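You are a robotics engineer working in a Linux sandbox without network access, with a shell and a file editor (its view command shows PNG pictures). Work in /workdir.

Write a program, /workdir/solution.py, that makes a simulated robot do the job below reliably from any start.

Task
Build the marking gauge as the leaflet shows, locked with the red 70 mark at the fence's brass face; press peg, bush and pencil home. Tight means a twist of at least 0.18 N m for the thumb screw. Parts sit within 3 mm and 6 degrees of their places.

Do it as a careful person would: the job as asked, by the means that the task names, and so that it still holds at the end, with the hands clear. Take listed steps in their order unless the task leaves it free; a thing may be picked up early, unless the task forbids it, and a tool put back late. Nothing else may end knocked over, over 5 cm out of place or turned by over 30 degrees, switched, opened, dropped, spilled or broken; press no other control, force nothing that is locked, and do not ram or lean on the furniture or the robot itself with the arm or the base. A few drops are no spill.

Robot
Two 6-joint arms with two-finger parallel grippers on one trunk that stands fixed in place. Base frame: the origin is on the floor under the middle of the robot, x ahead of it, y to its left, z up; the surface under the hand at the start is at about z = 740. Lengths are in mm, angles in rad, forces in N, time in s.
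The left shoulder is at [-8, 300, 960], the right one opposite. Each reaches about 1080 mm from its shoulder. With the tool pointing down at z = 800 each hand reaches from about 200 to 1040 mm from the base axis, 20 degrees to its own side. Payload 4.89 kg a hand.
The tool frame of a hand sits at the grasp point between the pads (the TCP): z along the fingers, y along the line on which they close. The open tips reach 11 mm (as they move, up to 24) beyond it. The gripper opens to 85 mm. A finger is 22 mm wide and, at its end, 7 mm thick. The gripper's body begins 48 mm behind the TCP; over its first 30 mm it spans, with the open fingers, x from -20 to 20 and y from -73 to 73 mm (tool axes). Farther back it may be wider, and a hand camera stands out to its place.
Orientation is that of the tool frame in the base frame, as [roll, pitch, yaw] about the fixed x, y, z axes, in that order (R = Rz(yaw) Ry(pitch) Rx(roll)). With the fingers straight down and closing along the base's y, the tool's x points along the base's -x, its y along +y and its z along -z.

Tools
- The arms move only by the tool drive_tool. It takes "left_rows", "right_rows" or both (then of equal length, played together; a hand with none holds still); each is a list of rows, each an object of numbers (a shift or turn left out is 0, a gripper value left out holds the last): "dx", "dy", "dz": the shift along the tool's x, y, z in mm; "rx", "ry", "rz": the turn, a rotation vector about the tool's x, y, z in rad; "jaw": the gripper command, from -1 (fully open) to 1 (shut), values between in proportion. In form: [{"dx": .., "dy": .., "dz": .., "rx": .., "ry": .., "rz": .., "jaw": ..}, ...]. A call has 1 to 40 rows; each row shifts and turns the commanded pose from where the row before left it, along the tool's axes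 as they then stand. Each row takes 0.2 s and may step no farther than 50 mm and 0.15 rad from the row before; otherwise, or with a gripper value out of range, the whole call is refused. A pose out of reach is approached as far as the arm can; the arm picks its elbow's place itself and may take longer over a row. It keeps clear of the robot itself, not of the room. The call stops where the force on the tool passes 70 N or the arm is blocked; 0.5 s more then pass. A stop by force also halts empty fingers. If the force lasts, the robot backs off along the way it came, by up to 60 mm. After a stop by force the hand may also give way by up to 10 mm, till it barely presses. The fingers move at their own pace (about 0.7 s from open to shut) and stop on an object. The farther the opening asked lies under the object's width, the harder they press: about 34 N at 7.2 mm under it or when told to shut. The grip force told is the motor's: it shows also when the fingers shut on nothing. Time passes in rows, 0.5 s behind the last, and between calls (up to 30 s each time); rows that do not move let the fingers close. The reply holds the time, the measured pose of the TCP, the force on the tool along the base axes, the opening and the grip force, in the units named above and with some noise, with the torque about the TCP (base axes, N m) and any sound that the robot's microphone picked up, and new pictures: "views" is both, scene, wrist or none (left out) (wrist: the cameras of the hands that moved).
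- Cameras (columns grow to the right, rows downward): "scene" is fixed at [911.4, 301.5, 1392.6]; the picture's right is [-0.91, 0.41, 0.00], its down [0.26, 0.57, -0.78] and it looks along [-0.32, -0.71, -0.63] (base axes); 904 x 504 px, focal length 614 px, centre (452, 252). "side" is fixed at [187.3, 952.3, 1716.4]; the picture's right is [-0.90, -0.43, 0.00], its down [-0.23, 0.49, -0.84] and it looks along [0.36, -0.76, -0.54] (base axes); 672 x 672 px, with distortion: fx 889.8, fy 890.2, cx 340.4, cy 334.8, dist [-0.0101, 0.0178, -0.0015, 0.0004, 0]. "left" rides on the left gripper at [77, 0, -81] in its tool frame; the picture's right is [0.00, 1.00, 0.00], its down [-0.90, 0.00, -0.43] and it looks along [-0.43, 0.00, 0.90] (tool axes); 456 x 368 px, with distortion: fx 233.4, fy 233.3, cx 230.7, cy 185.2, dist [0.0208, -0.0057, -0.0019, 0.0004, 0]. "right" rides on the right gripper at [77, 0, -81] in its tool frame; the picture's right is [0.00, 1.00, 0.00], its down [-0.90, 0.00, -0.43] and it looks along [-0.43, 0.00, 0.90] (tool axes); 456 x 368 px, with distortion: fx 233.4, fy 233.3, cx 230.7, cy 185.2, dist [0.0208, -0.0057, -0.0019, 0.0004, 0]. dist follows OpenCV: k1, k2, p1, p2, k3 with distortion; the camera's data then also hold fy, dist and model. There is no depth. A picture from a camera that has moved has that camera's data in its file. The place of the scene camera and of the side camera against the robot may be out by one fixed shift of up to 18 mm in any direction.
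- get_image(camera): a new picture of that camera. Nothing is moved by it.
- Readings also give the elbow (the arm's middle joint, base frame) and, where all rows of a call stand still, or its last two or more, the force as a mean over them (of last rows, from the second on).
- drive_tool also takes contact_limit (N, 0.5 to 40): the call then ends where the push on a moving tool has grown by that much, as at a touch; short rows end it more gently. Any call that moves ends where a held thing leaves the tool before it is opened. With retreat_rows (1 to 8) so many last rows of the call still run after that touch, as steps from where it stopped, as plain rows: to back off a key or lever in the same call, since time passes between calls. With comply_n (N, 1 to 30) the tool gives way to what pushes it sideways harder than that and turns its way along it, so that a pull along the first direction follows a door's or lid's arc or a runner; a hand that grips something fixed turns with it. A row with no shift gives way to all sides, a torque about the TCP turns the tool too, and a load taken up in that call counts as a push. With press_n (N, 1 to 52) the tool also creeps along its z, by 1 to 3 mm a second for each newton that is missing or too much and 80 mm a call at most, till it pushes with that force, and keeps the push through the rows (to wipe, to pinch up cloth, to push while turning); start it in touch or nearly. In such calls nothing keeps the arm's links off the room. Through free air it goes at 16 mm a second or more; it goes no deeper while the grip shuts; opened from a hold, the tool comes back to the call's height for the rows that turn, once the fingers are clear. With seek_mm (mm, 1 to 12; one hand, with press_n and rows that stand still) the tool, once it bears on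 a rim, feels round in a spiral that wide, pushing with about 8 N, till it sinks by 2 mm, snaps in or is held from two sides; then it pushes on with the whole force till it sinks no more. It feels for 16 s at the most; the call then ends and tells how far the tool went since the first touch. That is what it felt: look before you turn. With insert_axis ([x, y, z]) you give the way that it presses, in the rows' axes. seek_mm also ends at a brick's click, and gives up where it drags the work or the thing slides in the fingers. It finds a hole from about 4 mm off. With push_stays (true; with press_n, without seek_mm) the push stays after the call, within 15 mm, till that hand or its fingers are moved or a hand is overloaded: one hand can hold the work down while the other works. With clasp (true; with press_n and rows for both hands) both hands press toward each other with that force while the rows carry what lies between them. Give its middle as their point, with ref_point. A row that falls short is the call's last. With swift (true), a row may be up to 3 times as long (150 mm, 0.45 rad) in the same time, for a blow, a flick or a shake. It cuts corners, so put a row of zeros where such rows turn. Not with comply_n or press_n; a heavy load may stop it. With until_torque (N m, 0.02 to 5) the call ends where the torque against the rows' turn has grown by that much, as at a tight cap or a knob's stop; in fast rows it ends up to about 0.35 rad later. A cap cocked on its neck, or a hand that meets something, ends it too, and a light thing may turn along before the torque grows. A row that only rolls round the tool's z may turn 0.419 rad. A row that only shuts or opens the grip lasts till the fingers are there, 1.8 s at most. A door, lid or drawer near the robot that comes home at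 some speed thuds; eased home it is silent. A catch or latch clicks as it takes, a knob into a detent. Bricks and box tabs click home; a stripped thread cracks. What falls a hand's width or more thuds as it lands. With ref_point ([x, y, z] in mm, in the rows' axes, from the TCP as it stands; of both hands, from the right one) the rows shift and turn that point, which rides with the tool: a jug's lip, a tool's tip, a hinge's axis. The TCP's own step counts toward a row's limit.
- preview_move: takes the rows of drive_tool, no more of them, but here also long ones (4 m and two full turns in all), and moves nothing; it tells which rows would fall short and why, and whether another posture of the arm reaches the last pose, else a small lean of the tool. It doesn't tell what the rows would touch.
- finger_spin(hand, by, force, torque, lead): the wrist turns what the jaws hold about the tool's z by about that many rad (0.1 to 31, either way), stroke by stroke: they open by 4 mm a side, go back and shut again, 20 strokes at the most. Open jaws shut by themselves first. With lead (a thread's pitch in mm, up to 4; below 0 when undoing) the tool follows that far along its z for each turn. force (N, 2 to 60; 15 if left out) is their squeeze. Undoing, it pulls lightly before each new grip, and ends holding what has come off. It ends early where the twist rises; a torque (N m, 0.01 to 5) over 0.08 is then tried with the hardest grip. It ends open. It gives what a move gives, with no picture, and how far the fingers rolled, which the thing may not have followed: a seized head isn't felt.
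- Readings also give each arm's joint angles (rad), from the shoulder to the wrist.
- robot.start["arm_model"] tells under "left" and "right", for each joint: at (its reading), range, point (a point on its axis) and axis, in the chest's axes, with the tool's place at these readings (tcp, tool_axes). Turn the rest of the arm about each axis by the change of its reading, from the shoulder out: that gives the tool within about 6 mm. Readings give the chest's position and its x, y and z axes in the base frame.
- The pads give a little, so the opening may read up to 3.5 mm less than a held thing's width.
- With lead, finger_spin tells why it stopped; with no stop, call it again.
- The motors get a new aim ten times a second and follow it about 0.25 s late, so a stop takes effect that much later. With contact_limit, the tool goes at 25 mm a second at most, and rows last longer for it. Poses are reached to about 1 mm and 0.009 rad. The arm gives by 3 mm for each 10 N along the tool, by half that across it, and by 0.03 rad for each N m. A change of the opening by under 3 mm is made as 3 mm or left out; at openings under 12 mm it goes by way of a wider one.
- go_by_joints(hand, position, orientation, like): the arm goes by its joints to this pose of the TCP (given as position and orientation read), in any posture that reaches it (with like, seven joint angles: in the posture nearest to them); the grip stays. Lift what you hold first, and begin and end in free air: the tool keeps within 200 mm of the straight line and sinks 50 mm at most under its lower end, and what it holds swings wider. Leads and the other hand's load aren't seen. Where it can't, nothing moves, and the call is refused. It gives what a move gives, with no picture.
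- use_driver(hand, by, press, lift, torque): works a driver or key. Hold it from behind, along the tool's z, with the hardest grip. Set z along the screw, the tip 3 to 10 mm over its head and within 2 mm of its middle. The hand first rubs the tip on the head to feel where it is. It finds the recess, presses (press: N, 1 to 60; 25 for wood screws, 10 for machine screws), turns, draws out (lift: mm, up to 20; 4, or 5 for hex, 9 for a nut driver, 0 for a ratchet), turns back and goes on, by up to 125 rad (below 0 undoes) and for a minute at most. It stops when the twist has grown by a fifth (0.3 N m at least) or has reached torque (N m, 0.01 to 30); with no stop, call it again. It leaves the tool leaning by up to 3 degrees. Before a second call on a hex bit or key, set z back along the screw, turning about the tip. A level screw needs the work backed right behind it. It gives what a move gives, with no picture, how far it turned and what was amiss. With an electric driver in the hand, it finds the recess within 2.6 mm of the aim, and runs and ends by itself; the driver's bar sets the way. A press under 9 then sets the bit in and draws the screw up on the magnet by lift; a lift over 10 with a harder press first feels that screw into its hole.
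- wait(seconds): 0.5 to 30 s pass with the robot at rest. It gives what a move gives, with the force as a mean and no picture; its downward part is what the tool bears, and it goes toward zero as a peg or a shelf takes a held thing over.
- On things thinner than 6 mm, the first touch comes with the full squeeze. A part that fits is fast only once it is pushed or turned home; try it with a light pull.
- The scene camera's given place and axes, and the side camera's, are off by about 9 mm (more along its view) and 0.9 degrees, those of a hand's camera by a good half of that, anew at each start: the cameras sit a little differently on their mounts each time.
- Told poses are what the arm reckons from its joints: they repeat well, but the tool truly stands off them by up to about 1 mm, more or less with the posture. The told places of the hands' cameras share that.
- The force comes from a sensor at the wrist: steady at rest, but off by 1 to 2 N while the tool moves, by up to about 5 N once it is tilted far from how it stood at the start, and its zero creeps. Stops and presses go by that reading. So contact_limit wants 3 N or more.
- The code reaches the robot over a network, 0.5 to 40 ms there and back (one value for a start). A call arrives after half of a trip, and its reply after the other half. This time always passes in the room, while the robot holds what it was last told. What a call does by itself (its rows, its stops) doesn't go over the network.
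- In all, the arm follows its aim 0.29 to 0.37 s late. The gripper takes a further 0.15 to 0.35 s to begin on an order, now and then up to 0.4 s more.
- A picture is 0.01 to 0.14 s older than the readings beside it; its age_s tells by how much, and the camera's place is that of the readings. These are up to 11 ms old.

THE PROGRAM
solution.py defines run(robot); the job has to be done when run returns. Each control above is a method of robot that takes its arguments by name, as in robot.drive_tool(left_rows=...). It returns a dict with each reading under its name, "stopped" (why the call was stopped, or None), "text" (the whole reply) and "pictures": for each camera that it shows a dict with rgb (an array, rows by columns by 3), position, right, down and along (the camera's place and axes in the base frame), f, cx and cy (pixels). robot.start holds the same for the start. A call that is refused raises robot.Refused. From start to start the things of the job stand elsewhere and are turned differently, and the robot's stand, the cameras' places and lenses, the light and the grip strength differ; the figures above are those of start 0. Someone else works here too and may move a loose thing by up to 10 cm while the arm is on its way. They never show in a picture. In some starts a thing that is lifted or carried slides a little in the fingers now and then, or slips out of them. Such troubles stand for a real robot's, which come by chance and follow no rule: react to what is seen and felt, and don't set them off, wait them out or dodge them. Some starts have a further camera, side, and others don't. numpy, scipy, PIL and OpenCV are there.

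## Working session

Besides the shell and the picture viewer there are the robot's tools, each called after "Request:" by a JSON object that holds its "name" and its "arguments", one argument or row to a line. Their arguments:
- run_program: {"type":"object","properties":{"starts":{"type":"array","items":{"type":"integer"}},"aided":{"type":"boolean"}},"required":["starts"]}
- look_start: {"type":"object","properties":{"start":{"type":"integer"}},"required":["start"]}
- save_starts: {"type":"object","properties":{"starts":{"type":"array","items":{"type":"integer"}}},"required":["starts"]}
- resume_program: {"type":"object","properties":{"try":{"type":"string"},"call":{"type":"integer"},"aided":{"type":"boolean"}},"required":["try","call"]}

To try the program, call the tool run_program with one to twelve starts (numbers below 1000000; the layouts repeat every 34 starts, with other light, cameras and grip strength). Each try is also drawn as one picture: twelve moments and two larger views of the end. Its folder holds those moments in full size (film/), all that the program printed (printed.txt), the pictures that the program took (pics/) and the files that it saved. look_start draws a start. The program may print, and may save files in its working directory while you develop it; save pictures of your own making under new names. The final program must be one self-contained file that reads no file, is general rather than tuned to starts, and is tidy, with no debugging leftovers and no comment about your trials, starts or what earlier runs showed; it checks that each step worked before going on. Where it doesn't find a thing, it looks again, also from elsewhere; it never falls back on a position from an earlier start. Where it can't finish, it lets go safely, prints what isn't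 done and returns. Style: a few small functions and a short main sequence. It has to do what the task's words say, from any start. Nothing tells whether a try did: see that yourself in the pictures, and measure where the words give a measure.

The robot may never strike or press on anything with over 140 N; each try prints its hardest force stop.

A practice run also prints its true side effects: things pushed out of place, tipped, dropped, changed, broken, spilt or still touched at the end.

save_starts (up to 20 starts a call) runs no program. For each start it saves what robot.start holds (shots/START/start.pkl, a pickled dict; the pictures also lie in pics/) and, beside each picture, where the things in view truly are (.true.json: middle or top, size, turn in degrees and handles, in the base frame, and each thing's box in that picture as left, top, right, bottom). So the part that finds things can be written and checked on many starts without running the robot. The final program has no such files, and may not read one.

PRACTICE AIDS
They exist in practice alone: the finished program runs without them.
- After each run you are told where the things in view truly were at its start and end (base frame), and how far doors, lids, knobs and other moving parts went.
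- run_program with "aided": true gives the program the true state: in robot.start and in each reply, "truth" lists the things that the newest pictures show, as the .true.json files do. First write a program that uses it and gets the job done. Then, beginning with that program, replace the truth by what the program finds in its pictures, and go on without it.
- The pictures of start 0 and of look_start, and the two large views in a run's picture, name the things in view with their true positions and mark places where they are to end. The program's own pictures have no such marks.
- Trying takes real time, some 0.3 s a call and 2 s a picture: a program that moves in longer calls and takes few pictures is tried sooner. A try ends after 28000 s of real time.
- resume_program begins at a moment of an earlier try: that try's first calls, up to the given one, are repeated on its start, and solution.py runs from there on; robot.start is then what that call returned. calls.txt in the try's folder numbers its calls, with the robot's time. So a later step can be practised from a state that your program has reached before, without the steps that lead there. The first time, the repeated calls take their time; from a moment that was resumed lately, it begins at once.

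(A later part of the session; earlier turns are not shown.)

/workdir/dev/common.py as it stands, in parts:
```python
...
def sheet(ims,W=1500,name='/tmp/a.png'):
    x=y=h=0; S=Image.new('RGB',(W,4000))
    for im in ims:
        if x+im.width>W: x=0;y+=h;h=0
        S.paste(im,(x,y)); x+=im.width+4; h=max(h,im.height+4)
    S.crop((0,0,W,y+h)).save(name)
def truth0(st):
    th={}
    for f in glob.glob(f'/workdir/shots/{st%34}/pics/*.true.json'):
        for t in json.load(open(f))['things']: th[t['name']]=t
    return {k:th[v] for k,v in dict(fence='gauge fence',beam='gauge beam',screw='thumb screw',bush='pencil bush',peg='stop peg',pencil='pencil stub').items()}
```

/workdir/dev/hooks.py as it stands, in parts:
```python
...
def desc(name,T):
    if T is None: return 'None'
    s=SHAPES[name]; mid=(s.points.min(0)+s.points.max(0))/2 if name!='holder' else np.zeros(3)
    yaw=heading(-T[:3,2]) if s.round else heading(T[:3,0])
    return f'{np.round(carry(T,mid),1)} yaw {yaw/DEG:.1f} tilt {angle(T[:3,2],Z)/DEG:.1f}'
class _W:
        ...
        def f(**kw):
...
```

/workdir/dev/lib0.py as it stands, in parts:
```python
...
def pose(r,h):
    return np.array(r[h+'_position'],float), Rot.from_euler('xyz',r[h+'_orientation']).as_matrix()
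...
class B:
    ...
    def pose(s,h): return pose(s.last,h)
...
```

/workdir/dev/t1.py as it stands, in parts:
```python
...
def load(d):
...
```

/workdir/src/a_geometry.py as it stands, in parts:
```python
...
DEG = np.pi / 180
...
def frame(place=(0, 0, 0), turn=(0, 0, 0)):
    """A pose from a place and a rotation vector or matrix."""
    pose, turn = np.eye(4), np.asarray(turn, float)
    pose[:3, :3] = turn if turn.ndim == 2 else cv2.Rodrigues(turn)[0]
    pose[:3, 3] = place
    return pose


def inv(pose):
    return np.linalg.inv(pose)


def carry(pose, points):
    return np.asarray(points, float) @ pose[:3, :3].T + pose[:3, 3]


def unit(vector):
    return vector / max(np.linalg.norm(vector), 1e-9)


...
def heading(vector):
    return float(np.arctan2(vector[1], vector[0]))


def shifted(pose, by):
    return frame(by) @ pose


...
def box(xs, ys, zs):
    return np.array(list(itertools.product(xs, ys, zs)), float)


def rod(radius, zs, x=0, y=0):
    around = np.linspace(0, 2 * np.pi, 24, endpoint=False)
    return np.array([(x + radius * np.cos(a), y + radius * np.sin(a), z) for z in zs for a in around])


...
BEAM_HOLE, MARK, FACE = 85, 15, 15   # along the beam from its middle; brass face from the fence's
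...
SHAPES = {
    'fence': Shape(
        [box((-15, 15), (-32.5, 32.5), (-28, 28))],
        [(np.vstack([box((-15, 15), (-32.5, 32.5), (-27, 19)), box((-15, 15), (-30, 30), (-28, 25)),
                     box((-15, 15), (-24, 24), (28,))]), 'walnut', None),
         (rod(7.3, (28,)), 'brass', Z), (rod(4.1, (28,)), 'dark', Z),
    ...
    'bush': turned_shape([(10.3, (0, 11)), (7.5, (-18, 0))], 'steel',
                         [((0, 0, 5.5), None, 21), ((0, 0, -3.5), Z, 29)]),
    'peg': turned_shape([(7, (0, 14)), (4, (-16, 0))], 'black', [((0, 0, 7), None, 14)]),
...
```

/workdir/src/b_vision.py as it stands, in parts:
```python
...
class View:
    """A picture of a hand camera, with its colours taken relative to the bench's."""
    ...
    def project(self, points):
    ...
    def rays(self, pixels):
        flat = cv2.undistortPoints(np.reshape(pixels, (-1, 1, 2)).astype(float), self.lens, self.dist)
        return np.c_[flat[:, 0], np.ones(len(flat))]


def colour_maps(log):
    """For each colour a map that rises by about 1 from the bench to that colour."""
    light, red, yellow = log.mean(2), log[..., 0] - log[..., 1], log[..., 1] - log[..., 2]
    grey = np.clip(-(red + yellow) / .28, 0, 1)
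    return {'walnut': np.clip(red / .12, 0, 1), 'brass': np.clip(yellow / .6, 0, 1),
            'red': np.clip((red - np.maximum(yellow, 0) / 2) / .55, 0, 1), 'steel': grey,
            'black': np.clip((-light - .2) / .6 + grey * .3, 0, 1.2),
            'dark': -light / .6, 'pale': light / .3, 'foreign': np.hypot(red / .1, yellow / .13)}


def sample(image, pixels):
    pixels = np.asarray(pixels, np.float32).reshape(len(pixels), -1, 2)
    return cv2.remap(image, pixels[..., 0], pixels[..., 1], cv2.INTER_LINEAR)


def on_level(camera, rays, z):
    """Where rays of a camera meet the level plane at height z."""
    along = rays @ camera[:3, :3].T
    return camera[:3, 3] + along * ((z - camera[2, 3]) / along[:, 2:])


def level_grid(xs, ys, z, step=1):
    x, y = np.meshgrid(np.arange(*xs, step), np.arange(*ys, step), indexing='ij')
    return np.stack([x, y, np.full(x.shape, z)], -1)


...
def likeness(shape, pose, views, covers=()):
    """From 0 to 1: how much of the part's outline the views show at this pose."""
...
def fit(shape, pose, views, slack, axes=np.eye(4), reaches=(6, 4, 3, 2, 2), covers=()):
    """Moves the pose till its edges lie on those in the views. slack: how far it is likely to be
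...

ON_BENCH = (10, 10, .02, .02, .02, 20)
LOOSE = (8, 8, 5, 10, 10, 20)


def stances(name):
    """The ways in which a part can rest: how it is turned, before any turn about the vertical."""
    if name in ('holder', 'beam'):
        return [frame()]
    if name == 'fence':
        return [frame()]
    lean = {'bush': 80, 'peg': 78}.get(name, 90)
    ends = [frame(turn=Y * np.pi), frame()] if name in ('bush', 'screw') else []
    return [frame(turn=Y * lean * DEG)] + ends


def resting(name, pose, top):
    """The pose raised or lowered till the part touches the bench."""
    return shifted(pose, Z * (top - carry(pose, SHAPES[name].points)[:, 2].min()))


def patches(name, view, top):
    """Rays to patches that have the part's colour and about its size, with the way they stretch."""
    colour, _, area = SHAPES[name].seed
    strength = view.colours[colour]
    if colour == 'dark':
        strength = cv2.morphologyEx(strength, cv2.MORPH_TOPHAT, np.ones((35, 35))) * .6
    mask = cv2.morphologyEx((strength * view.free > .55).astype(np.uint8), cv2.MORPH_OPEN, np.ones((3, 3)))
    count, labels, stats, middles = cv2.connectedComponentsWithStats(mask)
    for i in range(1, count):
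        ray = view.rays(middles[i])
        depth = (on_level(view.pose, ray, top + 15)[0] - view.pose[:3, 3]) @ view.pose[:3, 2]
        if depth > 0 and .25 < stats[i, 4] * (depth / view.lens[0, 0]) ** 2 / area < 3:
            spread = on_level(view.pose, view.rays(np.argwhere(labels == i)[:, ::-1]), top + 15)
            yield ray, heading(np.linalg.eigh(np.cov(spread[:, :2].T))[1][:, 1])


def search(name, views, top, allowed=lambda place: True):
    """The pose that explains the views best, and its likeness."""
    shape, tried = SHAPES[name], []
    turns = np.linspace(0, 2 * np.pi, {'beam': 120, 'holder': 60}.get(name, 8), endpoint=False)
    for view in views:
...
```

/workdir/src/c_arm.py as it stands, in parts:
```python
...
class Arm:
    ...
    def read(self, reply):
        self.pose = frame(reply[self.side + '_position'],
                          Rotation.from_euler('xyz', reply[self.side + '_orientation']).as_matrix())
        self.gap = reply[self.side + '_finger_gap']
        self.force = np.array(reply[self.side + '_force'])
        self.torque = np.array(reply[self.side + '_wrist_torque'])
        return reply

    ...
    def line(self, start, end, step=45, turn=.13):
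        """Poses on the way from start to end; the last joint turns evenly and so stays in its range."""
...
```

```bash
cd /workdir && cat src/c_arm.py dev/hooks.py dev/build.sh dev/common.py dev/x_survey.py
```

```text
# ---------------------------------------------------------------- the arms

def tip(gap):
    """How far the fingertips reach beyond the TCP."""
    return np.sqrt(55.5 ** 2 - (gap / 2 - 6.3) ** 2) - 31.4


def balls(xs, ys, zs, radius):
    points = box(xs, ys, zs)
    return np.c_[points, np.full(len(points), radius)]


@functools.cache
def hand_balls(gap):
    """The hand as balls (x, y, z, radius) in the tool frame."""
    inner, end = gap / 2, tip(gap)
    knuckle, joint = np.array([inner + 19, end - 53]), np.array([51 + gap * .1, -62 - gap * .25])
    finger = np.vstack([
        balls(np.linspace(-7.5, 7.5, 4), [inner + 3.5], end - np.linspace(3.5, 36, 7), 3.7),
        balls(np.linspace(-5, 5, 3), [inner + 7], end - np.linspace(11, 41, 6), 5.7),
        balls((-9, 0, 9), [inner + 6], [end - 49], 8), balls((-9, 9), [inner * .6 + 7], [end * .6 - 60], 10),
        *(balls((-8, 8), [y], [z], 12) for y, z in np.linspace(knuckle, joint, 4))])
    return np.vstack([finger, finger * (1, -1, 1, 1), balls([0], (-18, 0, 18), (-66, -80), 20),
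                      balls([0], [0], np.arange(-112, -245, -26), 43), balls([-42], (-8, 8), (-88, -108), 17),
                      balls([80], [0], [-94], 22), balls([52], [0], [-108], 12)])


class Arm:
    UPPER, FORE, WRIST, HAND = 425, 392, 100, 242   # link lengths; HAND: from the wrist to the TCP
    SPIN = 2.95                                     # range of the last joint, less a margin

    def __init__(self, robot, side):
        self.robot, self.side = robot, side
        self.base = np.add(robot.start['chest position'], robot.start['arm_model'][side]['point'][0])
        self.inward = 1 if side == 'right' else -1
        self.read(robot.start)
        self.aim, self.wood, self.top = self.pose, None, 740.
        picture = robot.start['pictures'][side]
        self.mount = frame(np.array([picture['right'], picture['down'], picture['along']])
                           @ (picture['position'] - self.pose[:3, 3]))

    def read(self, reply):
        self.pose = frame(reply[self.side + '_position'],
                          Rotation.from_euler('xyz', reply[self.side + '_orientation']).as_matrix())
        self.gap = reply[self.side + '_finger_gap']
        self.force = np.array(reply[self.side + '_force'])
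        self.torque = np.array(reply[self.side + '_wrist_torque'])
        return reply

    def wrist(self, place, along):
        """The wrist's middle, the way its link points and the normal of the arm's plane."""
        middle = place - self.HAND * along
        out = middle - self.base
        turn = heading(out) - self.inward * np.arcsin(134 / max(np.hypot(*out[:2]), 135))
        normal = np.array([-np.sin(turn), np.cos(turn), 0])
        return middle, unit(np.cross(along, normal)), normal * self.inward

    def spin(self, tool):
        link = self.wrist(tool[:3, 3], tool[:3, 2])[1]
        return np.arctan2(link @ tool[:3, 1], -link @ tool[:3, 0])

    def links(self, tool):
        """The arm as balls when the tool is at this pose, or None if it does not get there."""
        middle, link, normal = self.wrist(tool[:3, 3], tool[:3, 2])
        end, shoulder = middle - self.WRIST * link, self.base + 134 * normal
        span = np.linalg.norm(end - shoulder)
        if not 215 < span < 808 or abs(self.spin(tool)) > self.SPIN or abs(tool[:3, 2] @ normal) > .9:
            return None
        way, part = unit(end - shoulder), (self.UPPER ** 2 - self.FORE ** 2 + span ** 2) / (2 * span)
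        elbow = shoulder + part * way + np.sqrt(self.UPPER ** 2 - part ** 2) * unit(Z - way[2] * way)
        tubes = [(middle + 20 * link, end, 45, 4), (end + 15 * normal, end - 147 * normal, 47, 5),
                 (end - 127 * normal, elbow - 127 * normal, 45, 6), (elbow, elbow - 135 * normal, 62, 3)]
        return np.vstack([np.c_[np.linspace(a, b, n), [radius] * n] for a, b, radius, n in tubes])

    def hand(self, tool=None, gap=None):
        body = hand_balls(round(self.gap if gap is None else gap))
        return np.c_[carry(self.pose if tool is None else tool, body[:, :3]), body[:, 3]]

    def line(self, start, end, step=45, turn=.13):
        """Poses on the way from start to end; the last joint turns evenly and so stays in its range."""
        first, last, tilt = self.spin(start), self.spin(end), swing(start[:3, 2], end[:3, 2])
        if np.linalg.norm(rotvec(inv(start) @ end)) < .3:
            last = first + (last - first + np.pi) % (2 * np.pi) - np.pi
        count = max(1, int(np.ceil(np.linalg.norm(end[:3, 3] - start[:3, 3]) / step)),
                    int(np.ceil(abs(last - first) / turn)))
        while True:
            poses = [start]
            for share in np.arange(1, count) / count:
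                place = start[:3, 3] + share * (end[:3, 3] - start[:3, 3])
                along = frame(turn=tilt * share)[:3, :3] @ start[:3, 2]
                link = self.wrist(place, along)[1]
                poses.append(frame(place, np.array([-link, np.cross(link, along), along]).T)
                             @ frame(turn=Z * (first + share * (last - first))))
            poses.append(end)
            if all(np.trace(a[:3, :3].T @ b[:3, :3]) > 1 + 2 * np.cos(turn * 1.05) for a, b in zip(poses, poses[1:])):
                return poses[1:]
            count += 1 + count // 6

    def drive(self, rows, **options):
        """Plays rows and tells why they were stopped, if they were."""
        stopped = self.read(self.robot.drive_tool(**{self.side + '_rows': rows}, **options))['stopped']
        if stopped or 'press_n' in options or 'comply_n' in options:
            self.aim = self.pose
        return stopped

    def follow(self, poses, **options):
        steps = [inv(a) @ b for a, b in zip([self.aim] + poses, poses)]
        rows = [dict(zip(('dx', 'dy', 'dz', 'rx', 'ry', 'rz'), map(float, (*step[:3, 3], *rotvec(step)))))
                for step in steps]
        self.aim = poses[-1]
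        for first in range(0, len(rows), 40):
            if stopped := self.drive(rows[first:first + 40], **options):
                return stopped

    def move(self, *stations, step=45):
        """Goes through free air."""
        poses = [self.aim]
        for station in stations:
            poses += self.line(poses[-1], station, step)
        stopped = self.follow(poses[1:] + poses[-1:])
        if stopped or np.linalg.norm(self.pose[:3, 3] - self.aim[:3, 3]) > 12:
            self.aim = self.pose
            raise Trouble(f'the {self.side} arm did not get through: {stopped or "it fell short"}')

    def settle(self, target, point=(0, 0, 0), within=.5):
        """Corrects the pose till a point of the tool is where it should be."""
        for _ in range(4):
            miss, twist = carry(target, point) - carry(self.pose, point), rotvec(target @ inv(self.pose))
            if np.linalg.norm(miss) < within and np.linalg.norm(twist) < .009:
                break
            twist *= np.linalg.norm(twist) > .007
            self.move(shifted(turned(self.aim, twist, carry(self.aim, point)), miss))
        self.aim = target

    def feel(self, target, force=5, step=3):
        """Goes gently towards the target, and tells whether it touched something on the way."""
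        return bool(self.follow(self.line(self.aim, target, step), contact_limit=force))

    def grip(self, gap):
        self.drive([{'jaw': float(np.clip(1 - gap / 42.5, -1, 1))}])

    def look(self, other=None):
        picture = self.robot.get_image(camera=self.side)['pictures'][self.side]
        hands = np.vstack([arm.hand() for arm in (self, other) if arm])
        return View(picture, self.pose[:3, 3], self.mount, self.wood, hands)

    def calibrate(self, x, y, yaw):
        """Finds the camera's true mount and the bench's height from views of the bench around x, y."""
        views = []
        for height, turn, pitch in ((200, -70, 0), (200, 70, 0), (130, 70, 0), (130, 0, 28), (130, 0, 0),
                                    (130, 0, -32), (130, -70, 0), (200, 0, 0)):
            self.move(down((x, y, self.top + height), yaw + turn * DEG, pitch * DEG))
            views.append(self.look())
        self.mount, self.top = fit_mount(views, self.mount, (x - 180, x + 180), (y - 200, y + 200), self.top)
        self.wood = np.median([view.wood for view in views], 0)
        return views


# ---- development hooks
import pickle as _pk, sys as _sys, time as _time, traceback as _tb
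_LOG=dict(views=[],notes=[]); _out=None; _TRUTH={}
def note(*a):
    np.set_printoptions(precision=1,suppress=True,linewidth=200)
    print(f'[{_W.n} t{_W.clock:.0f}]',*a,file=_out); _out.flush()
def desc(name,T):
    if T is None: return 'None'
    s=SHAPES[name]; mid=(s.points.min(0)+s.points.max(0))/2 if name!='holder' else np.zeros(3)
    yaw=heading(-T[:3,2]) if s.round else heading(T[:3,0])
    return f'{np.round(carry(T,mid),1)} yaw {yaw/DEG:.1f} tilt {angle(T[:3,2],Z)/DEG:.1f}'
class _W:
    n=0; clock=0; last=None
    def __init__(s,r): s._r=r; s.start=r.start; s.Refused=r.Refused
    def __getattr__(s,k):
        def f(**kw):
            r=getattr(s._r,k)(**kw); _W.n+=1
            if 'clock' in r: _W.clock=r['clock']; _W.last=r
            if 'truth' in r: _TRUTH.update({t['name']:t for t in (r['truth']['things'] if isinstance(r['truth'],dict) else r['truth'])})
            known=('clock','left_','right_','chest','left joints','right joints','taken')
            extra=[l for l in r['text'].split('\n') if l.strip() and not l.startswith(known)]
            opts={a:(np.round(b,2).tolist() if isinstance(b,list) else b) for a,b in kw.items() if not a.endswith('rows') and a!='camera'}
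            if extra or (opts and k!='get_image'):
                h='left' if 'left_rows' in kw or kw.get('hand')=='left' else 'right'
                note('   ',k,h,opts,r.get(h+'_position'),'F',r.get(h+'_force'),'M',r.get(h+'_wrist_torque'),'gap',r.get(h+'_finger_gap'),' | '.join(extra).replace('the force on the tool changed by as much as was asked; the commanded pose now lies on the row\'s line, as far along as the tool got','TOUCH')[:420])
            return r
        return f
_look=Arm.look
def _looked(self,other=None):
    init=View.__init__
    def spy(v,picture,tcp,mount,wood=None,hands=()):
        _LOG['views'].append(dict(n=_W.n,side=self.side,picture=picture,tcp=tcp,mount=mount,wood=wood,hands=np.array(hands,np.float32),top=self.top,tool=self.pose,gap=self.gap,truth=dict(_TRUTH))); v.n=_W.n
        init(v,picture,tcp,mount,wood,hands)
    View.__init__=spy
    try: return _look(self,other)
    finally: View.__init__=init
Arm.look=_looked
_run=run
def run(robot):
    global _out
    _out=open('notes.txt','w'); t=_time.time()
    try: _run(_W(robot))
    except Exception:
        note(_tb.format_exc()); print('CRASH',_tb.format_exc()[-300:])
    finally:
        note('real',_time.time()-t); _pk.dump(_LOG,open('log.pkl','wb'))
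#!/bin/bash
# usage: build.sh [extra main file]   (with hooks)
cd /workdir; cat src/*.py $1 dev/hooks.py > solution.py; python3 -c "import ast;ast.parse(open('solution.py').read())"
import pickle,sys,time,glob,json
exec(''.join(open(f).read() for f in sorted(glob.glob('/workdir/src/*.py'))))
from PIL import Image,ImageDraw
np.set_printoptions(precision=1,suppress=True,linewidth=160)
def desc(name,T):
    if T is None: return 'None'
    s=SHAPES[name]; mid=(s.points.min(0)+s.points.max(0))/2 if name!='holder' else np.zeros(3)
    yaw=heading(-T[:3,2]) if s.round else heading(T[:3,0])
    return f'{carry(T,mid)} yaw {yaw/DEG:.1f} tilt {angle(T[:3,2],Z)/DEG:.1f}'
def overlay(view,rgb,items,scale=3,crop=None):
    im=Image.fromarray((255*(rgb/255.)**.75).astype(np.uint8)).resize((rgb.shape[1]*scale,rgb.shape[0]*scale),Image.BICUBIC); d=ImageDraw.Draw(im); al=[]
    for name,T in items:
        for c,_,px,n in outlines(SHAPES[name],T,view):
            for u,v in (px+.5)*scale: d.rectangle((u-.6,v-.6,u+.6,v+.6),fill=(0,255,255)); al.append((u,v))
    if crop and al:
        al=np.array(al); c=(al.min(0)+al.max(0))/2; im=im.crop((int(c[0]-crop/2),int(c[1]-crop/2),int(c[0]+crop/2),int(c[1]+crop/2)))
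    return im
def sheet(ims,W=1500,name='/tmp/a.png'):
    x=y=h=0; S=Image.new('RGB',(W,4000))
    for im in ims:
        if x+im.width>W: x=0;y+=h;h=0
        S.paste(im,(x,y)); x+=im.width+4; h=max(h,im.height+4)
    S.crop((0,0,W,y+h)).save(name)
def truth0(st):
    th={}
    for f in glob.glob(f'/workdir/shots/{st%34}/pics/*.true.json'):
        for t in json.load(open(f))['things']: th[t['name']]=t
    return {k:th[v] for k,v in dict(fence='gauge fence',beam='gauge beam',screw='thumb screw',bush='pencil bush',peg='stop peg',pencil='pencil stub').items()}


def run(robot):
    left, right = Arm(robot,'left'), Arm(robot,'right')
    left.move(down((450,250,1050)))
    right.move(down((560,-300,1010)))
    views=right.calibrate(560,-280,0)
    note(right.mount[:3,3],right.top)
    right.move(down((640,-330,1020)))
    views=[right.look(),views[-1]]
    holder,s=search('holder',views,right.top); note(desc('holder',holder),s)
    hx,hy=holder[:2,3]
    for dx,dy in ((-10,80),(-10,220),(-10,360),(-190,360),(-190,220),(-190,80)):
        right.move(down((hx+dx,hy+dy,right.top+190))); right.look()
```

View /workdir/start0/pics/000_scene.png

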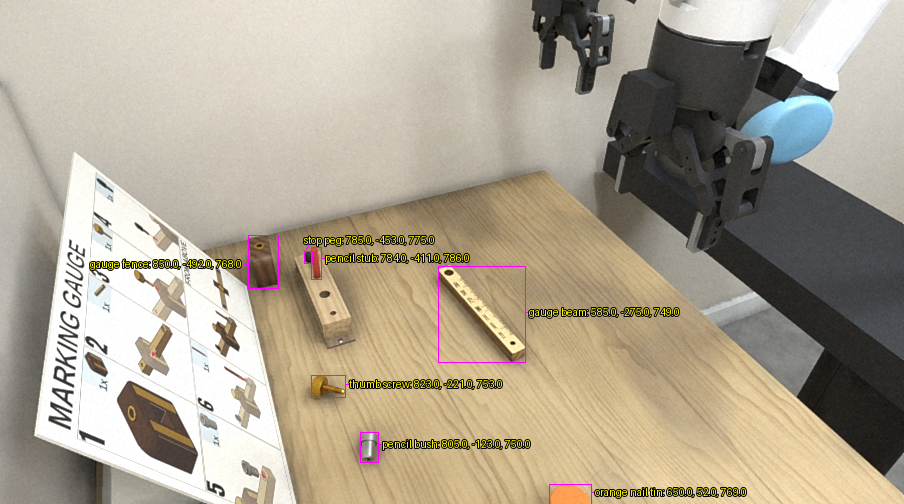

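View /workdir/start0/pics/000_side.png

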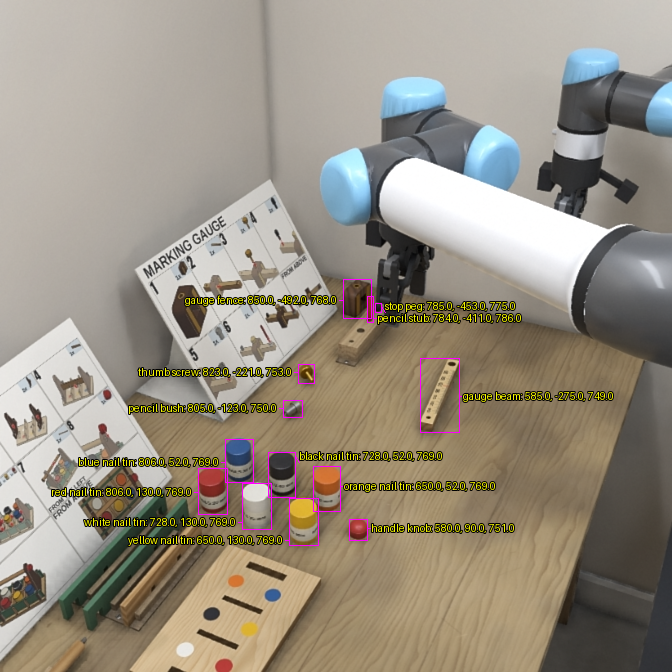

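```bash
cd /workdir && for d in runs/006_start*; do echo $d; cat $d/notes.txt; done; cat shots/0/pics/000_scene.true.json | head -c 3000
```

```text
runs/006_start0
[18 t26] [  3.  -41.8 -92.3] 739.4140014611046
[20 t32] [ 785.1 -454.1  775.4] yaw 0.6 tilt 0.0 0.8784205
[32 t44] real 44.67619228363037
runs/006_start11
[18 t26] [  5.7 -33.2 -94.4] 739.2761345424663
[20 t32] [ 734.7 -602.5  775.3] yaw 0.1 tilt 0.0 0.68099225
[32 t46] real 48.99801206588745
runs/006_start21
[18 t24] [   2.7  -33.7 -107.5] 740.2660171822562
[20 t30] [ 883.7 -454.3  776.3] yaw -0.3 tilt 0.0 0.8020955
[32 t42] real 48.11848258972168
runs/006_start23
[18 t25] [ -4.7 -32.2 -99.4] 740.0652802609428
[20 t30] [ 785.  -452.5  776.1] yaw 0.4 tilt 0.0 0.857412
[32 t42] real 37.300769567489624
runs/006_start26
[18 t26] [  -0.4  -32.8 -119.4] 739.8631752186874
[20 t32] [ 784.5 -503.6  775.9] yaw -0.1 tilt 0.0 0.8048727
[32 t45] real 48.42439794540405
runs/006_start29
[18 t26] [  0.9 -37.2 -99.1] 739.6396275826127
[20 t32] [ 734.9 -553.5  775.6] yaw -0.0 tilt 0.0 0.7447359
[32 t45] real 41.194456815719604
runs/006_start3
[18 t26] [ -1.7 -35.4 -93.6] 739.8100138389649
[20 t31] [ 734.1 -502.7  775.8] yaw -0.2 tilt 0.0 0.8657755
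[32 t44] real 47.54153394699097
runs/006_start31
[18 t25] [   2.6  -34.8 -108.9] 740.2137595397306
[20 t31] [ 783.5 -553.5  776.2] yaw 0.1 tilt 0.0 0.7503281
[32 t44] real 49.475783824920654
runs/006_start5
[18 t24] [  -2.   -39.1 -105. ] 739.7768120408375
[20 t30] [ 734.4 -453.6  775.8] yaw 0.3 tilt 0.0 0.83220094
[32 t42] real 48.20900106430054
runs/006_start8
[18 t26] [   3.7  -27.8 -101.9] 740.1757888112973
[20 t32] [ 833.  -504.2  776.2] yaw -0.0 tilt 0.0 0.8227168
[32 t43] real 46.50751328468323
{"time_s": 0.0, "things": [{"name": "gauge fence", "centre": [850.0, -492.0, 768.0], "size": [30.0, 66.0, 56.0], "yaw": 175.0, "tilt": 0, "foot_top_z": [740.0, 796.0], "box": [248, 235, 278, 288]}, {"name": "gauge beam", "centre": [585.0, -275.0, 749.0], "size": [200.0, 22.0, 19.0], "yaw": -84.0, "tilt": 0, "foot_top_z": [740.0, 759.0], "box": [438, 266, 525, 362]}, {"name": "thumb screw", "centre": [823.0, -221.0, 753.0], "size": [26.0, 26.0, 40.0], "yaw": 140.0, "tilt": 90, "foot_top_z": [740.0, 766.0], "box": [311, 375, 345, 397]}, {"name": "stop peg", "centre": [785.0, -453.0, 775.0], "size": [14.0, 14.0, 30.0], "yaw": -90.0, "tilt": 0, "foot_top_z": [760.0, 790.0], "box": [304, 251, 312, 263]}, {"name": "pencil bush", "centre": [805.0, -123.0, 750.0], "size": [21.0, 21.0, 29.0], "yaw": 68.0, "tilt": 80, "foot_top_z": [737.0, 762.0], "box": [360, 432, 378, 462]}, {"name": "pencil stub", "centre": [784.0, -411.0, 786.0], "size": [10.0, 10.0, 84.0], "yaw": -90.0, "tilt": 1, "foot_top_z": [744.0, 828.0], "box": [311, 247, 321, 279]}, {"name": "orange nail tin", "centre": [650.0, 52.0, 769.0], "size": [41.0, 41.0, 58.0], "yaw": -113.0, "tilt": 0, "foot_top_z": [740.0, 798.0], "box": [549, 484, 591, 504]}, {"name": "handle knob", "centre": [580.0, 90.0, 751.0], "size": [28.0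, 28.0, 22.0], "yaw": -90.0, "tilt": 0, "foot_top_z": [740.0, 762.0]}, {"name": "yellow nail tin", "centre": [650.0, 130.0, 769.0], "size": [41.0, 41.0, 58.0], "yaw": -130.0, "tilt": 0, "foot_top_z": [740.0, 798.0]}, {"name": "black nail tin", "centre": [728.0, 52.0, 769.0], "size": [41.0, 41.0, 58.0], "yaw": -79.0, "tilt": 0, "foot_top_z": [740.0, 798.0]}, {"name": "white nail tin", "centre": [728.0, 130.0, 769.0], "size": [41.0, 41.0, 58.0], "yaw": -96.0, "tilt": 0, "foot_top_z": [740.0, 798.0]}, {"name": "blue nail tin", "centre": [806.0, 52.0, 769.0], "size": [41.0, 41.0, 58.0], "yaw": -45.0, "tilt": 0, "foot_top_z": [740.0, 798.0]}, {"name": "red nail tin", "centre": [806.0, 130.0, 769.0], "size": [41.0, 41.0, 58.0], "yaw": -62.0, "tilt": 0, "foot_top_z": [740.0, 798.0]}]}
```

```bash
cd /workdir && cat > dev/s1.py <<'EOF'
exec(open('/workdir/dev/common.py').read())
def loadviews(d):
    L=pickle.load(open(d+'/log.pkl','rb'))['views']
    out=[]
    for e in L:
        v=View(e['picture'],e['tcp'],e['mount'],e['wood'],e['hands']); v.rgb=e['picture']['rgb']; v.e=e
        out.append(v)
    return out
def mosaic(views,top,xs,ys,f,step=2):
    grid=level_grid(xs,ys,top,step); vals=[];ws=[]
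    for v in views:
        px=v.project(grid); fr=sample(v.free,px)>.9
        ray=grid-v.pose[:3,3]; w=fr*(np.abs(ray[...,2])/np.linalg.norm(ray,axis=-1))**12
        vals.append(sample(f(v),px)); ws.append(w)
    vals=np.array(vals,float); ws=np.array(ws); 
    b=ws.argmax(0); i,j=np.indices(b.shape)
    return vals[b,i,j]*( (ws.max(0)>0) if vals.ndim==3 else (ws.max(0)>0)[...,None])
if __name__=='__main__':
    ims=[]
    for st in (0,3,8,21,26,29):
        V=loadviews(f'runs/006_start{st}'); top=V[-1].e['top']; peg=truth0(st)['peg']['centre']
        m=mosaic(V[8:],top,(peg[0]-450,peg[0]+300),(peg[1]-250,peg[1]+700),lambda v:v.rgb)
        ims.append(Image.fromarray(m[::-1,::-1].astype(np.uint8)))
    sheet(ims,1450)
EOF
python3 dev/s1.py
```

```text
(no output)
```

View /tmp/a.png

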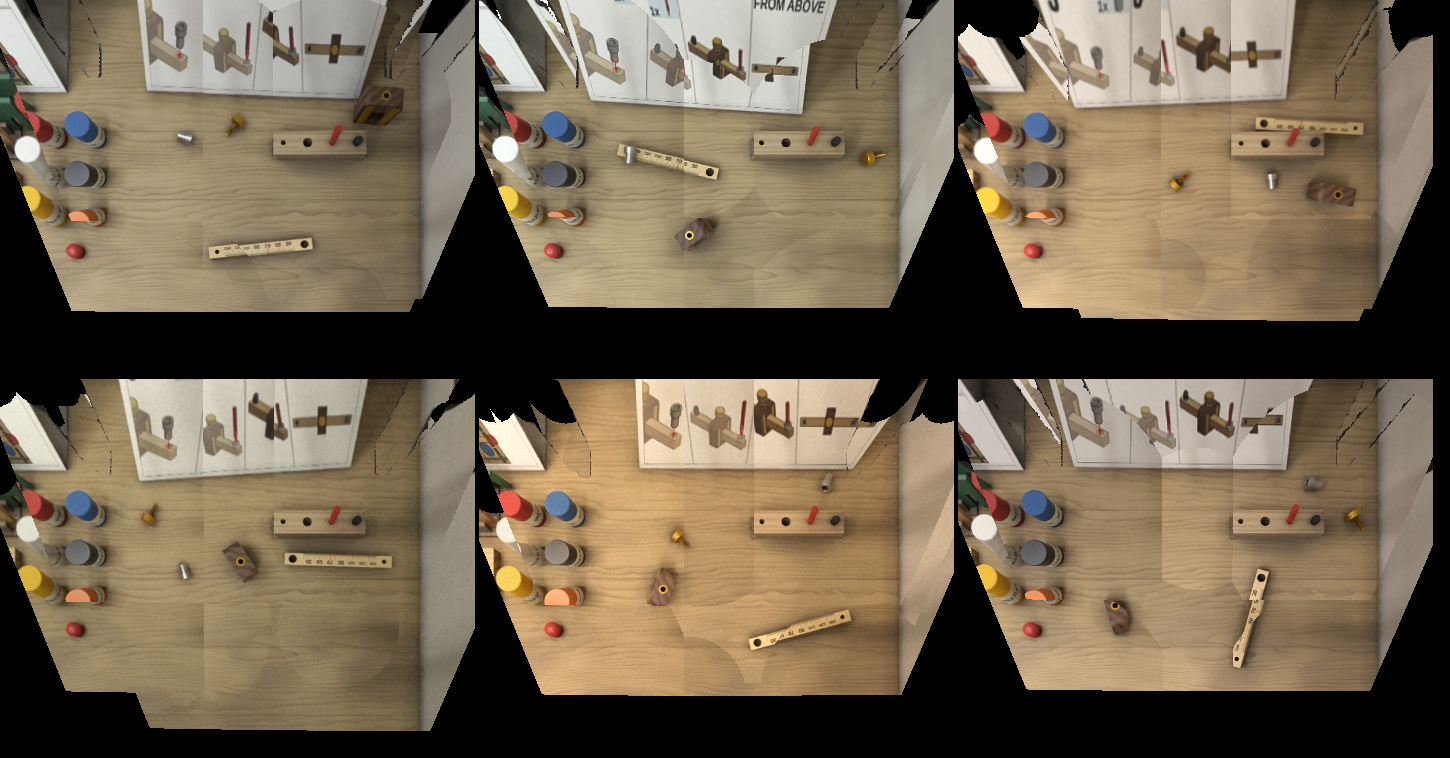

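```bash
cd /workdir && cat > dev/s2.py <<'EOF'
__name__='x'
exec(open('/workdir/dev/s1.py').read())
ims=[]
for st in (3,8,11,26,29,5,23,31,0,21):
    V=loadviews(f'runs/006_start{st}'); top=V[-1].e['top']; t=truth0(st)
    c=np.array(t['bush']['centre'])
    vs=sorted(V[9:],key=lambda v:np.linalg.norm(v.pose[:3,3]-c))[:2]
    for v in vs:
        u,w=v.project(c).round().astype(int); s=np.s_[max(w-24,0):w+24,max(u-24,0):u+24]
        lg=(v.log-v.wood)[s]; red=lg[...,0]-lg[...,1]; yel=lg[...,1]-lg[...,2]
        g=np.clip(-(red+yel)/.4,0,1)
        a=np.hstack([v.rgb[s],np.repeat((g*255).astype(np.uint8)[...,None],3,2)])
        ims.append(Image.fromarray(a).resize((a.shape[1]*3,a.shape[0]*3),Image.BICUBIC))
sheet(ims,1200)
EOF
python3 dev/s2.py
```

```text
(no output)
```

View /tmp/a.png

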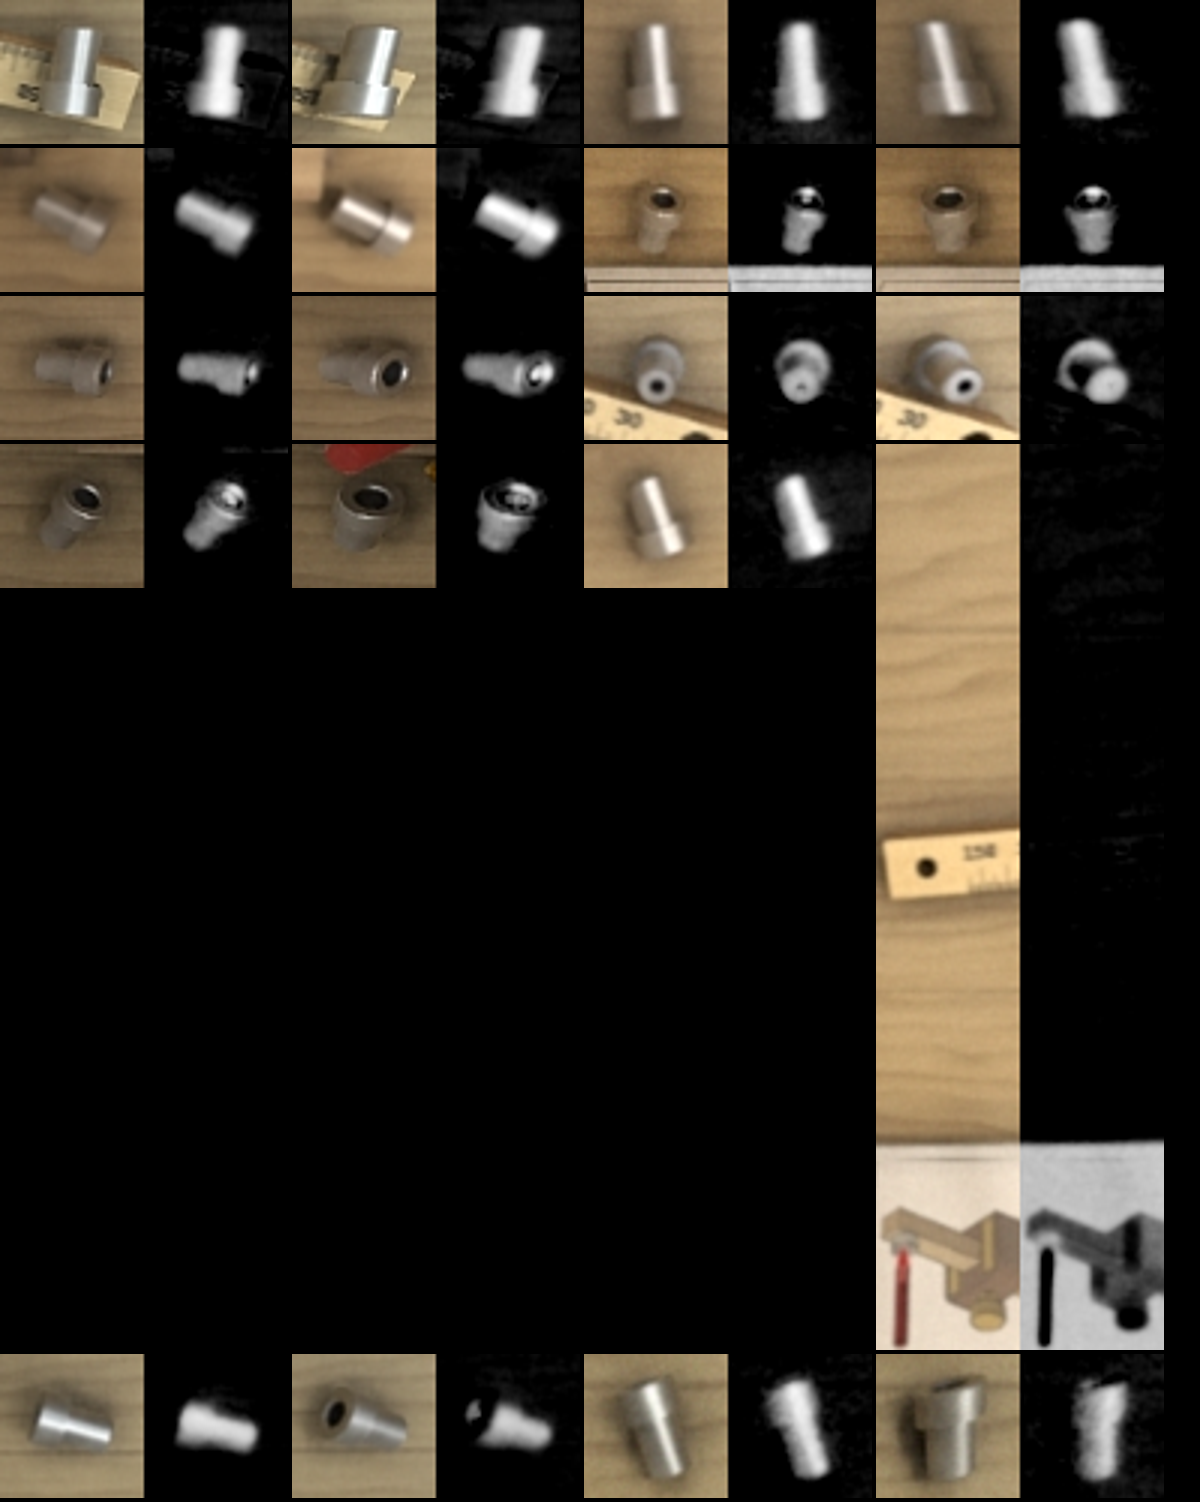

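```bash
cd /workdir && python3 - <<'EOF'
import re
s=open('src/a_geometry.py').read()
s=s.replace("""                         [((0, 0, 5.5), None, 21), ((0, 0, -3.5), Z, 29)]),""","""                         [((0, 0, 5.5), None, 21), ((0, 0, -3.5), Z, 29)],
                         [(rod(5.4, (11,)), 'dark', Z), (rod(3, (-18,)), 'dark', -Z)]),""")
open('src/a_geometry.py','w').write(s)
s=open('src/b_vision.py').read()
s=s.replace("grey = np.clip(-(red + yellow) / .28, 0, 1)","grey = np.tanh(np.maximum(-(red + yellow), 0) / .16)")
i=s.index("ON_BENCH = ")
s=s[:i]+'''ON_BENCH = (10, 10, .02, .02, .02, 20)
LOOSE = (8, 8, 5, 10, 10, 20)


def stances(name):
    """The ways in which a part can rest: how it is turned, before any turn about the vertical."""
    if not SHAPES[name].round:
        return [frame()]
    lean = {'bush': 80, 'peg': 78}.get(name, 90)
    ends = [frame(turn=Y * np.pi), frame()] if name in ('bush', 'screw') else []
    return [frame(turn=Y * lean * DEG)] + ends


def resting(name, pose, top):
    """The pose raised or lowered till the part touches the bench."""
    return shifted(pose, Z * (top - carry(pose, SHAPES[name].points)[:, 2].min()))


def patches(name, view, top):
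    """Rays to patches that have the part's colour and about its size, with the way they stretch."""
    colour, _, area = SHAPES[name].seed
    strength = view.colours[colour]
    if colour == 'dark':
        strength = cv2.morphologyEx(strength, cv2.MORPH_TOPHAT, np.ones((35, 35))) * .6
    mask = cv2.morphologyEx((strength * view.free > .55).astype(np.uint8), cv2.MORPH_OPEN, np.ones((3, 3)))
    count, labels, stats, middles = cv2.connectedComponentsWithStats(mask)
    for i in range(1, count):
        ray = view.rays(middles[i])
        depth = (on_level(view.pose, ray, top + 15)[0] - view.pose[:3, 3]) @ view.pose[:3, 2]
        if 0 < depth < 450 and .25 < stats[i, 4] * (depth / view.lens[0, 0]) ** 2 / area < 2.5:
            spread = on_level(view.pose, view.rays(np.argwhere(labels == i)[:, ::-1]), top + 15)
            yield ray, heading(np.linalg.eigh(np.cov(spread[:, :2].T))[1][:, 1])


def nearest(views, place, count):
    """The nearest views that have this place in plain sight."""
    showing = [view for view in views if (place - view.pose[:3, 3]) @ view.pose[:3, 2] > 0
               and sample(view.free, view.project(place + box((-8, 8), (-8, 8), [0]))).min() > .9]
    return sorted(showing, key=lambda view: np.linalg.norm(view.pose[:3, 3] - place))[:count]


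def search(name, views, top, allowed=lambda place: True, covers=()):
    """The pose that explains the views best, and its likeness."""
    shape, tried = SHAPES[name], []
    turns = np.linspace(0, 2 * np.pi, {'beam': 120, 'holder': 60}.get(name, 8), endpoint=False)
    for view in views:
        for ray, stretch in patches(name, view, top):
            place, guesses = on_level(view.pose, ray, top + 15)[0], []
            if not allowed(place) or view not in nearest(views, place, 3):
                continue
            for stance, turn in itertools.product(stances(name), turns):
                pose = resting(name, frame(turn=Z * (stretch + turn)) @ stance, top)
                spot = carry(pose, shape.seed[1])
                pose = shifted(pose, on_level(view.pose, ray, spot[2])[0] - spot)
                if turn == 0 or not shape.round or abs(pose[2, 2]) < .9:
                    if len(turns) == 8:
                        pose = fit(shape, pose, [view], ON_BENCH, reaches=(6, 4), covers=covers)
                    guesses.append((likeness(shape, pose, [view], covers), pose, view))
            tried += sorted(guesses, key=lambda guess: -guess[0])[:3]
    best = None, 0
    for _, pose, view in sorted(tried, key=lambda guess: -guess[0])[:12]:
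        near = nearest(views, pose[:3, 3], 3) or [view]
        for raised in (0, 19) if shape.round else (0,):
            moved = shifted(pose, (view.pose - pose)[:3, 3] * raised / (view.pose - pose)[2, 3])
            moved = fit(shape, moved, near, LOOSE if shape.round else ON_BENCH, reaches=(7, 5, 4, 3, 2), covers=covers)
            best = max(best, (moved, likeness(shape, moved, near, covers)), key=lambda found: found[1])
    return best


def brass_lead(fence, views):
    """Above 0 if the views show the brass strips on the face where this pose has them."""
    lead = 0
    for view, side in itertools.product(views, (1, -1)):
        facing = unit(carry(inv(fence), view.pose[:3, 3]) - side * FACE * X)[0] * side
        pixels = view.project(carry(fence, box([side * FACE], (-23, -19, 19, 23), (-15, -5, 5, 15))))
        if facing > .15 and sample(view.free, pixels).min() > .9:
            lead += side * facing * (np.median(sample(view.colours['brass'], pixels)) - .25)
    return lead


def border(bare, grid):
    """The line at which the bare bench ends along the grid's rows: a point on it, and its direction."""
    ends = bare.shape[1] - 1 - cv2.erode(bare.astype(np.uint8), np.ones((3, 3)))[:, ::-1].argmax(1)
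    points = grid[np.arange(len(grid)), np.minimum(ends + 1, bare.shape[1] - 1)]
    lines = [(a, unit(b - a)) for a, b in itertools.combinations(points[::6], 2)]
    return max(lines, key=lambda line: (np.abs(np.cross(points - line[0], line[1])[:, 2]) < 2.5).sum())


def bare_bench(views, grid):
    """Which points of the grid at least one view shows as bare wood, and which are seen at all."""
    seen = [sample(view.free, view.project(grid)) > .9 for view in views]
    wood = [sample(view.colours['foreign'], view.project(grid)) < 1 for view in views]
    return np.logical_and(seen, wood).any(0), np.any(seen, 0)
'''
open('src/b_vision.py','w').write(s)
EOF
cat > dev/s3.py <<'EOF'
__name__='x'
exec(open('/workdir/dev/s1.py').read())
ims=[]
for st in (3,8,11,26,29,5,23,31,0,21):
    V=loadviews(f'runs/006_start{st}'); top=V[-1].e['top']; t=truth0(st); peg=np.array(t['peg']['centre'])
    views=V[9:]
    g=level_grid((peg[0]-250,peg[0]+200),(peg[1]-220,peg[1]+620),top,3)
    bare,seen=bare_bench(views,g)
    ims.append(Image.fromarray(((bare*1.+~seen*.5)*255).astype(np.uint8)[::-1,::-1]).convert('RGB'))
    def allowed(p): return p[1]>peg[1]-141 and p[0]<peg[0]+110
    for name in ('fence','beam','screw','bush'):
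        t0=time.time(); p,s=search(name,views,top,allowed)
        extra=''
        if name=='fence': extra=brass_lead(p,views)
        print(st,name,desc(name,p),round(float(s),2),'| true',t[name]['centre'],t[name]['yaw'],t[name]['tilt'],f'{time.time()-t0:.1f}s',extra)
sheet(ims,1450)
EOF
python3 dev/s3.py
```

```text
3 fence [ 563.8 -242.4  767.8] yaw -142.5 tilt 0.0 0.96 | true [561.0, -317.0, 768.0] -146.0 0 0.7s 0.6587245914187818
3 beam [ 706.2 -184.2  749.3] yaw -103.3 tilt 0.0 0.82 | true [707.0, -184.0, 749.0] -103.0 0 2.8s 
3 screw [ 717.3 -587.4  752. ] yaw -76.0 tilt 91.1 0.94 | true [717.0, -586.0, 753.0] -76.0 90 0.6s 
3 bush [ 715.9 -107.4  765.3] yaw 177.0 tilt 80.3 0.72 | true [716.0, -110.0, 768.0] 178.0 72 0.7s 
8 fence [ 746.5 -534.4  768.2] yaw 169.2 tilt 0.0 0.93 | true [747.0, -534.0, 768.0] 169.0 0 0.6s 0
8 beam [ 872.4 -501.1  749.7] yaw 86.8 tilt 0.0 0.85 | true [874.0, -501.0, 749.0] 87.0 0 2.6s 
8 screw [ 772.1 -250.9  753.3] yaw -49.7 tilt 90.1 0.95 | true [772.0, -250.0, 753.0] -50.0 90 0.5s 
8 bush [ 770.6 -431.3  750.6] yaw -176.3 tilt 80.0 0.78 | true [771.0, -431.0, 750.0] -175.0 80 0.7s 
11 fence [ 613.3 -558.2  767.3] yaw 136.5 tilt 0.0 0.93 | true [613.0, -558.0, 768.0] 137.0 0 0.7s 0.8171567880818261
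11 beam [ 565.1 -406.9  748.8] yaw 140.1 tilt 0.0 0.98 | true [566.0, -407.0, 749.0] 140.0 0 2.4s 
11 screw [ 634.4 -282.8  752.4] yaw 66.2 tilt 90.3 0.96 | true [635.0, -283.0, 753.0] 66.0 90 0.6s 
11 bush [ 774.6 -432.6  751.4] yaw -114.3 tilt 80.9 0.79 | true [775.0, -433.0, 750.0] -115.0 80 0.7s 
26 fence [ 669.6 -166.8  767.9] yaw 68.7 tilt 0.0 0.82 | true [670.0, -167.0, 768.0] 69.0 0 0.6s 0.08189355074182103
26 beam [ 578.9 -441.7  749.4] yaw 105.1 tilt 0.0 0.97 | true [579.0, -441.0, 749.0] 105.0 0 3.1s 
26 screw [ 758.2 -206.8  752.1] yaw -132.5 tilt 90.1 0.94 | true [758.0, -207.0, 753.0] -132.0 90 0.6s 
26 bush [ 870.  -496.9  752. ] yaw -18.2 tilt 76.5 0.84 | true [871.0, -497.0, 750.0] -19.0 80 0.8s 
29 fence [ 556.9 -173.8  767.6] yaw 107.0 tilt 0.0 0.94 | true [557.0, -174.0, 768.0] -73.0 0 0.6s -0.28800392345113535
29 beam [ 555.7 -438.9  749.1] yaw -15.5 tilt 0.0 0.98 | true [555.0, -439.0, 749.0] -16.0 0 2.6s 
29 screw [ 745.9 -642.1  753.4] yaw -143.6 tilt 88.1 0.94 | true [746.0, -642.0, 753.0] -146.0 90 0.5s 
29 bush [ 816.8 -561.6  752.3] yaw -89.1 tilt 78.7 0.82 | true [818.0, -562.0, 750.0] -94.0 80 0.8s 
5 fence [ 653.5 -179.6  767.8] yaw -64.8 tilt 0.0 0.91 | true [653.0, -179.0, 768.0] -65.0 0 0.7s 0.5399992562951968
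5 beam [ 762.7 -161.2  749.3] yaw 72.3 tilt 0.0 0.98 | true [763.0, -161.0, 749.0] 72.0 0 2.8s 
5 screw [ 627.9 -414.7  751.9] yaw -14.8 tilt 90.2 0.96 | true [628.0, -414.0, 753.0] -15.0 90 0.5s 
5 bush [757.7 -95.8 755.1] yaw -144.6 tilt 172.5 0.9 | true [757.0, -96.0, 754.0] 157.0 180 0.9s 
23 fence [ 742.5 -223.7  768.1] yaw -139.7 tilt 0.0 0.93 | true [742.0, -224.0, 768.0] -140.0 0 0.7s 0.6899335732950487
23 beam [707.3 -60.7 749.6] yaw 12.1 tilt 0.0 0.97 | true [707.0, -61.0, 749.0] 12.0 0 2.5s 
23 screw [ 836.1 -437.3  752.6] yaw -140.3 tilt 88.1 0.77 | true [835.0, -437.0, 753.0] -143.0 90 0.5s 
23 bush [ 847.  -488.1  749.4] yaw -40.8 tilt 75.0 0.84 | true [846.0, -487.0, 750.0] -40.0 80 0.8s 
31 fence [ 539.  -399.1  768.2] yaw 81.1 tilt 0.0 0.9 | true [539.0, -399.0, 768.0] 81.0 0 0.7s 0.5474667736354788
31 beam [ 755.  -257.7  749.7] yaw 94.6 tilt 0.0 0.98 | true [755.0, -257.0, 749.0] 95.0 0 2.4s 
31 screw [ 756.9 -393.2  752.1] yaw -14.5 tilt 92.4 0.96 | true [756.0, -392.0, 753.0] -15.0 90 0.6s 
31 bush [ 581.  -332.7  750.7] yaw -163.6 tilt 82.1 0.79 | true [581.0, -332.0, 750.0] -160.0 80 0.8s 
0 fence [ 849.8 -492.8  767.4] yaw 174.0 tilt 0.0 0.91 | true [850.0, -492.0, 768.0] 175.0 0 0.6s 0.9844298964940192
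0 beam [ 584.7 -276.1  748.9] yaw -83.8 tilt 0.0 0.98 | true [585.0, -275.0, 749.0] -84.0 0 2.9s 
0 screw [ 823.  -221.7  751.1] yaw 137.5 tilt 87.8 0.95 | true [823.0, -221.0, 753.0] 140.0 90 0.7s 
0 bush [ 805.9 -123.   749.9] yaw 66.8 tilt 81.5 0.77 | true [805.0, -123.0, 750.0] 68.0 80 0.7s 
21 fence [ 814.3 -235.2  768.3] yaw -55.1 tilt 0.0 0.85 | true [814.0, -235.0, 768.0] -55.0 0 0.7s 0.3200828634524281
21 beam [ 819.4 -426.5  749.8] yaw 88.1 tilt 0.0 0.97 | true [820.0, -427.0, 749.0] 88.0 0 2.7s 
21 screw [911.  -59.  752.8] yaw -31.4 tilt 93.1 0.94 | true [910.0, -58.0, 753.0] -30.0 90 0.6s 
21 bush [ 798.9 -121.8  750.9] yaw 19.9 tilt 82.7 0.73 | true [798.0, -122.0, 750.0] 17.0 80 0.8s 
```

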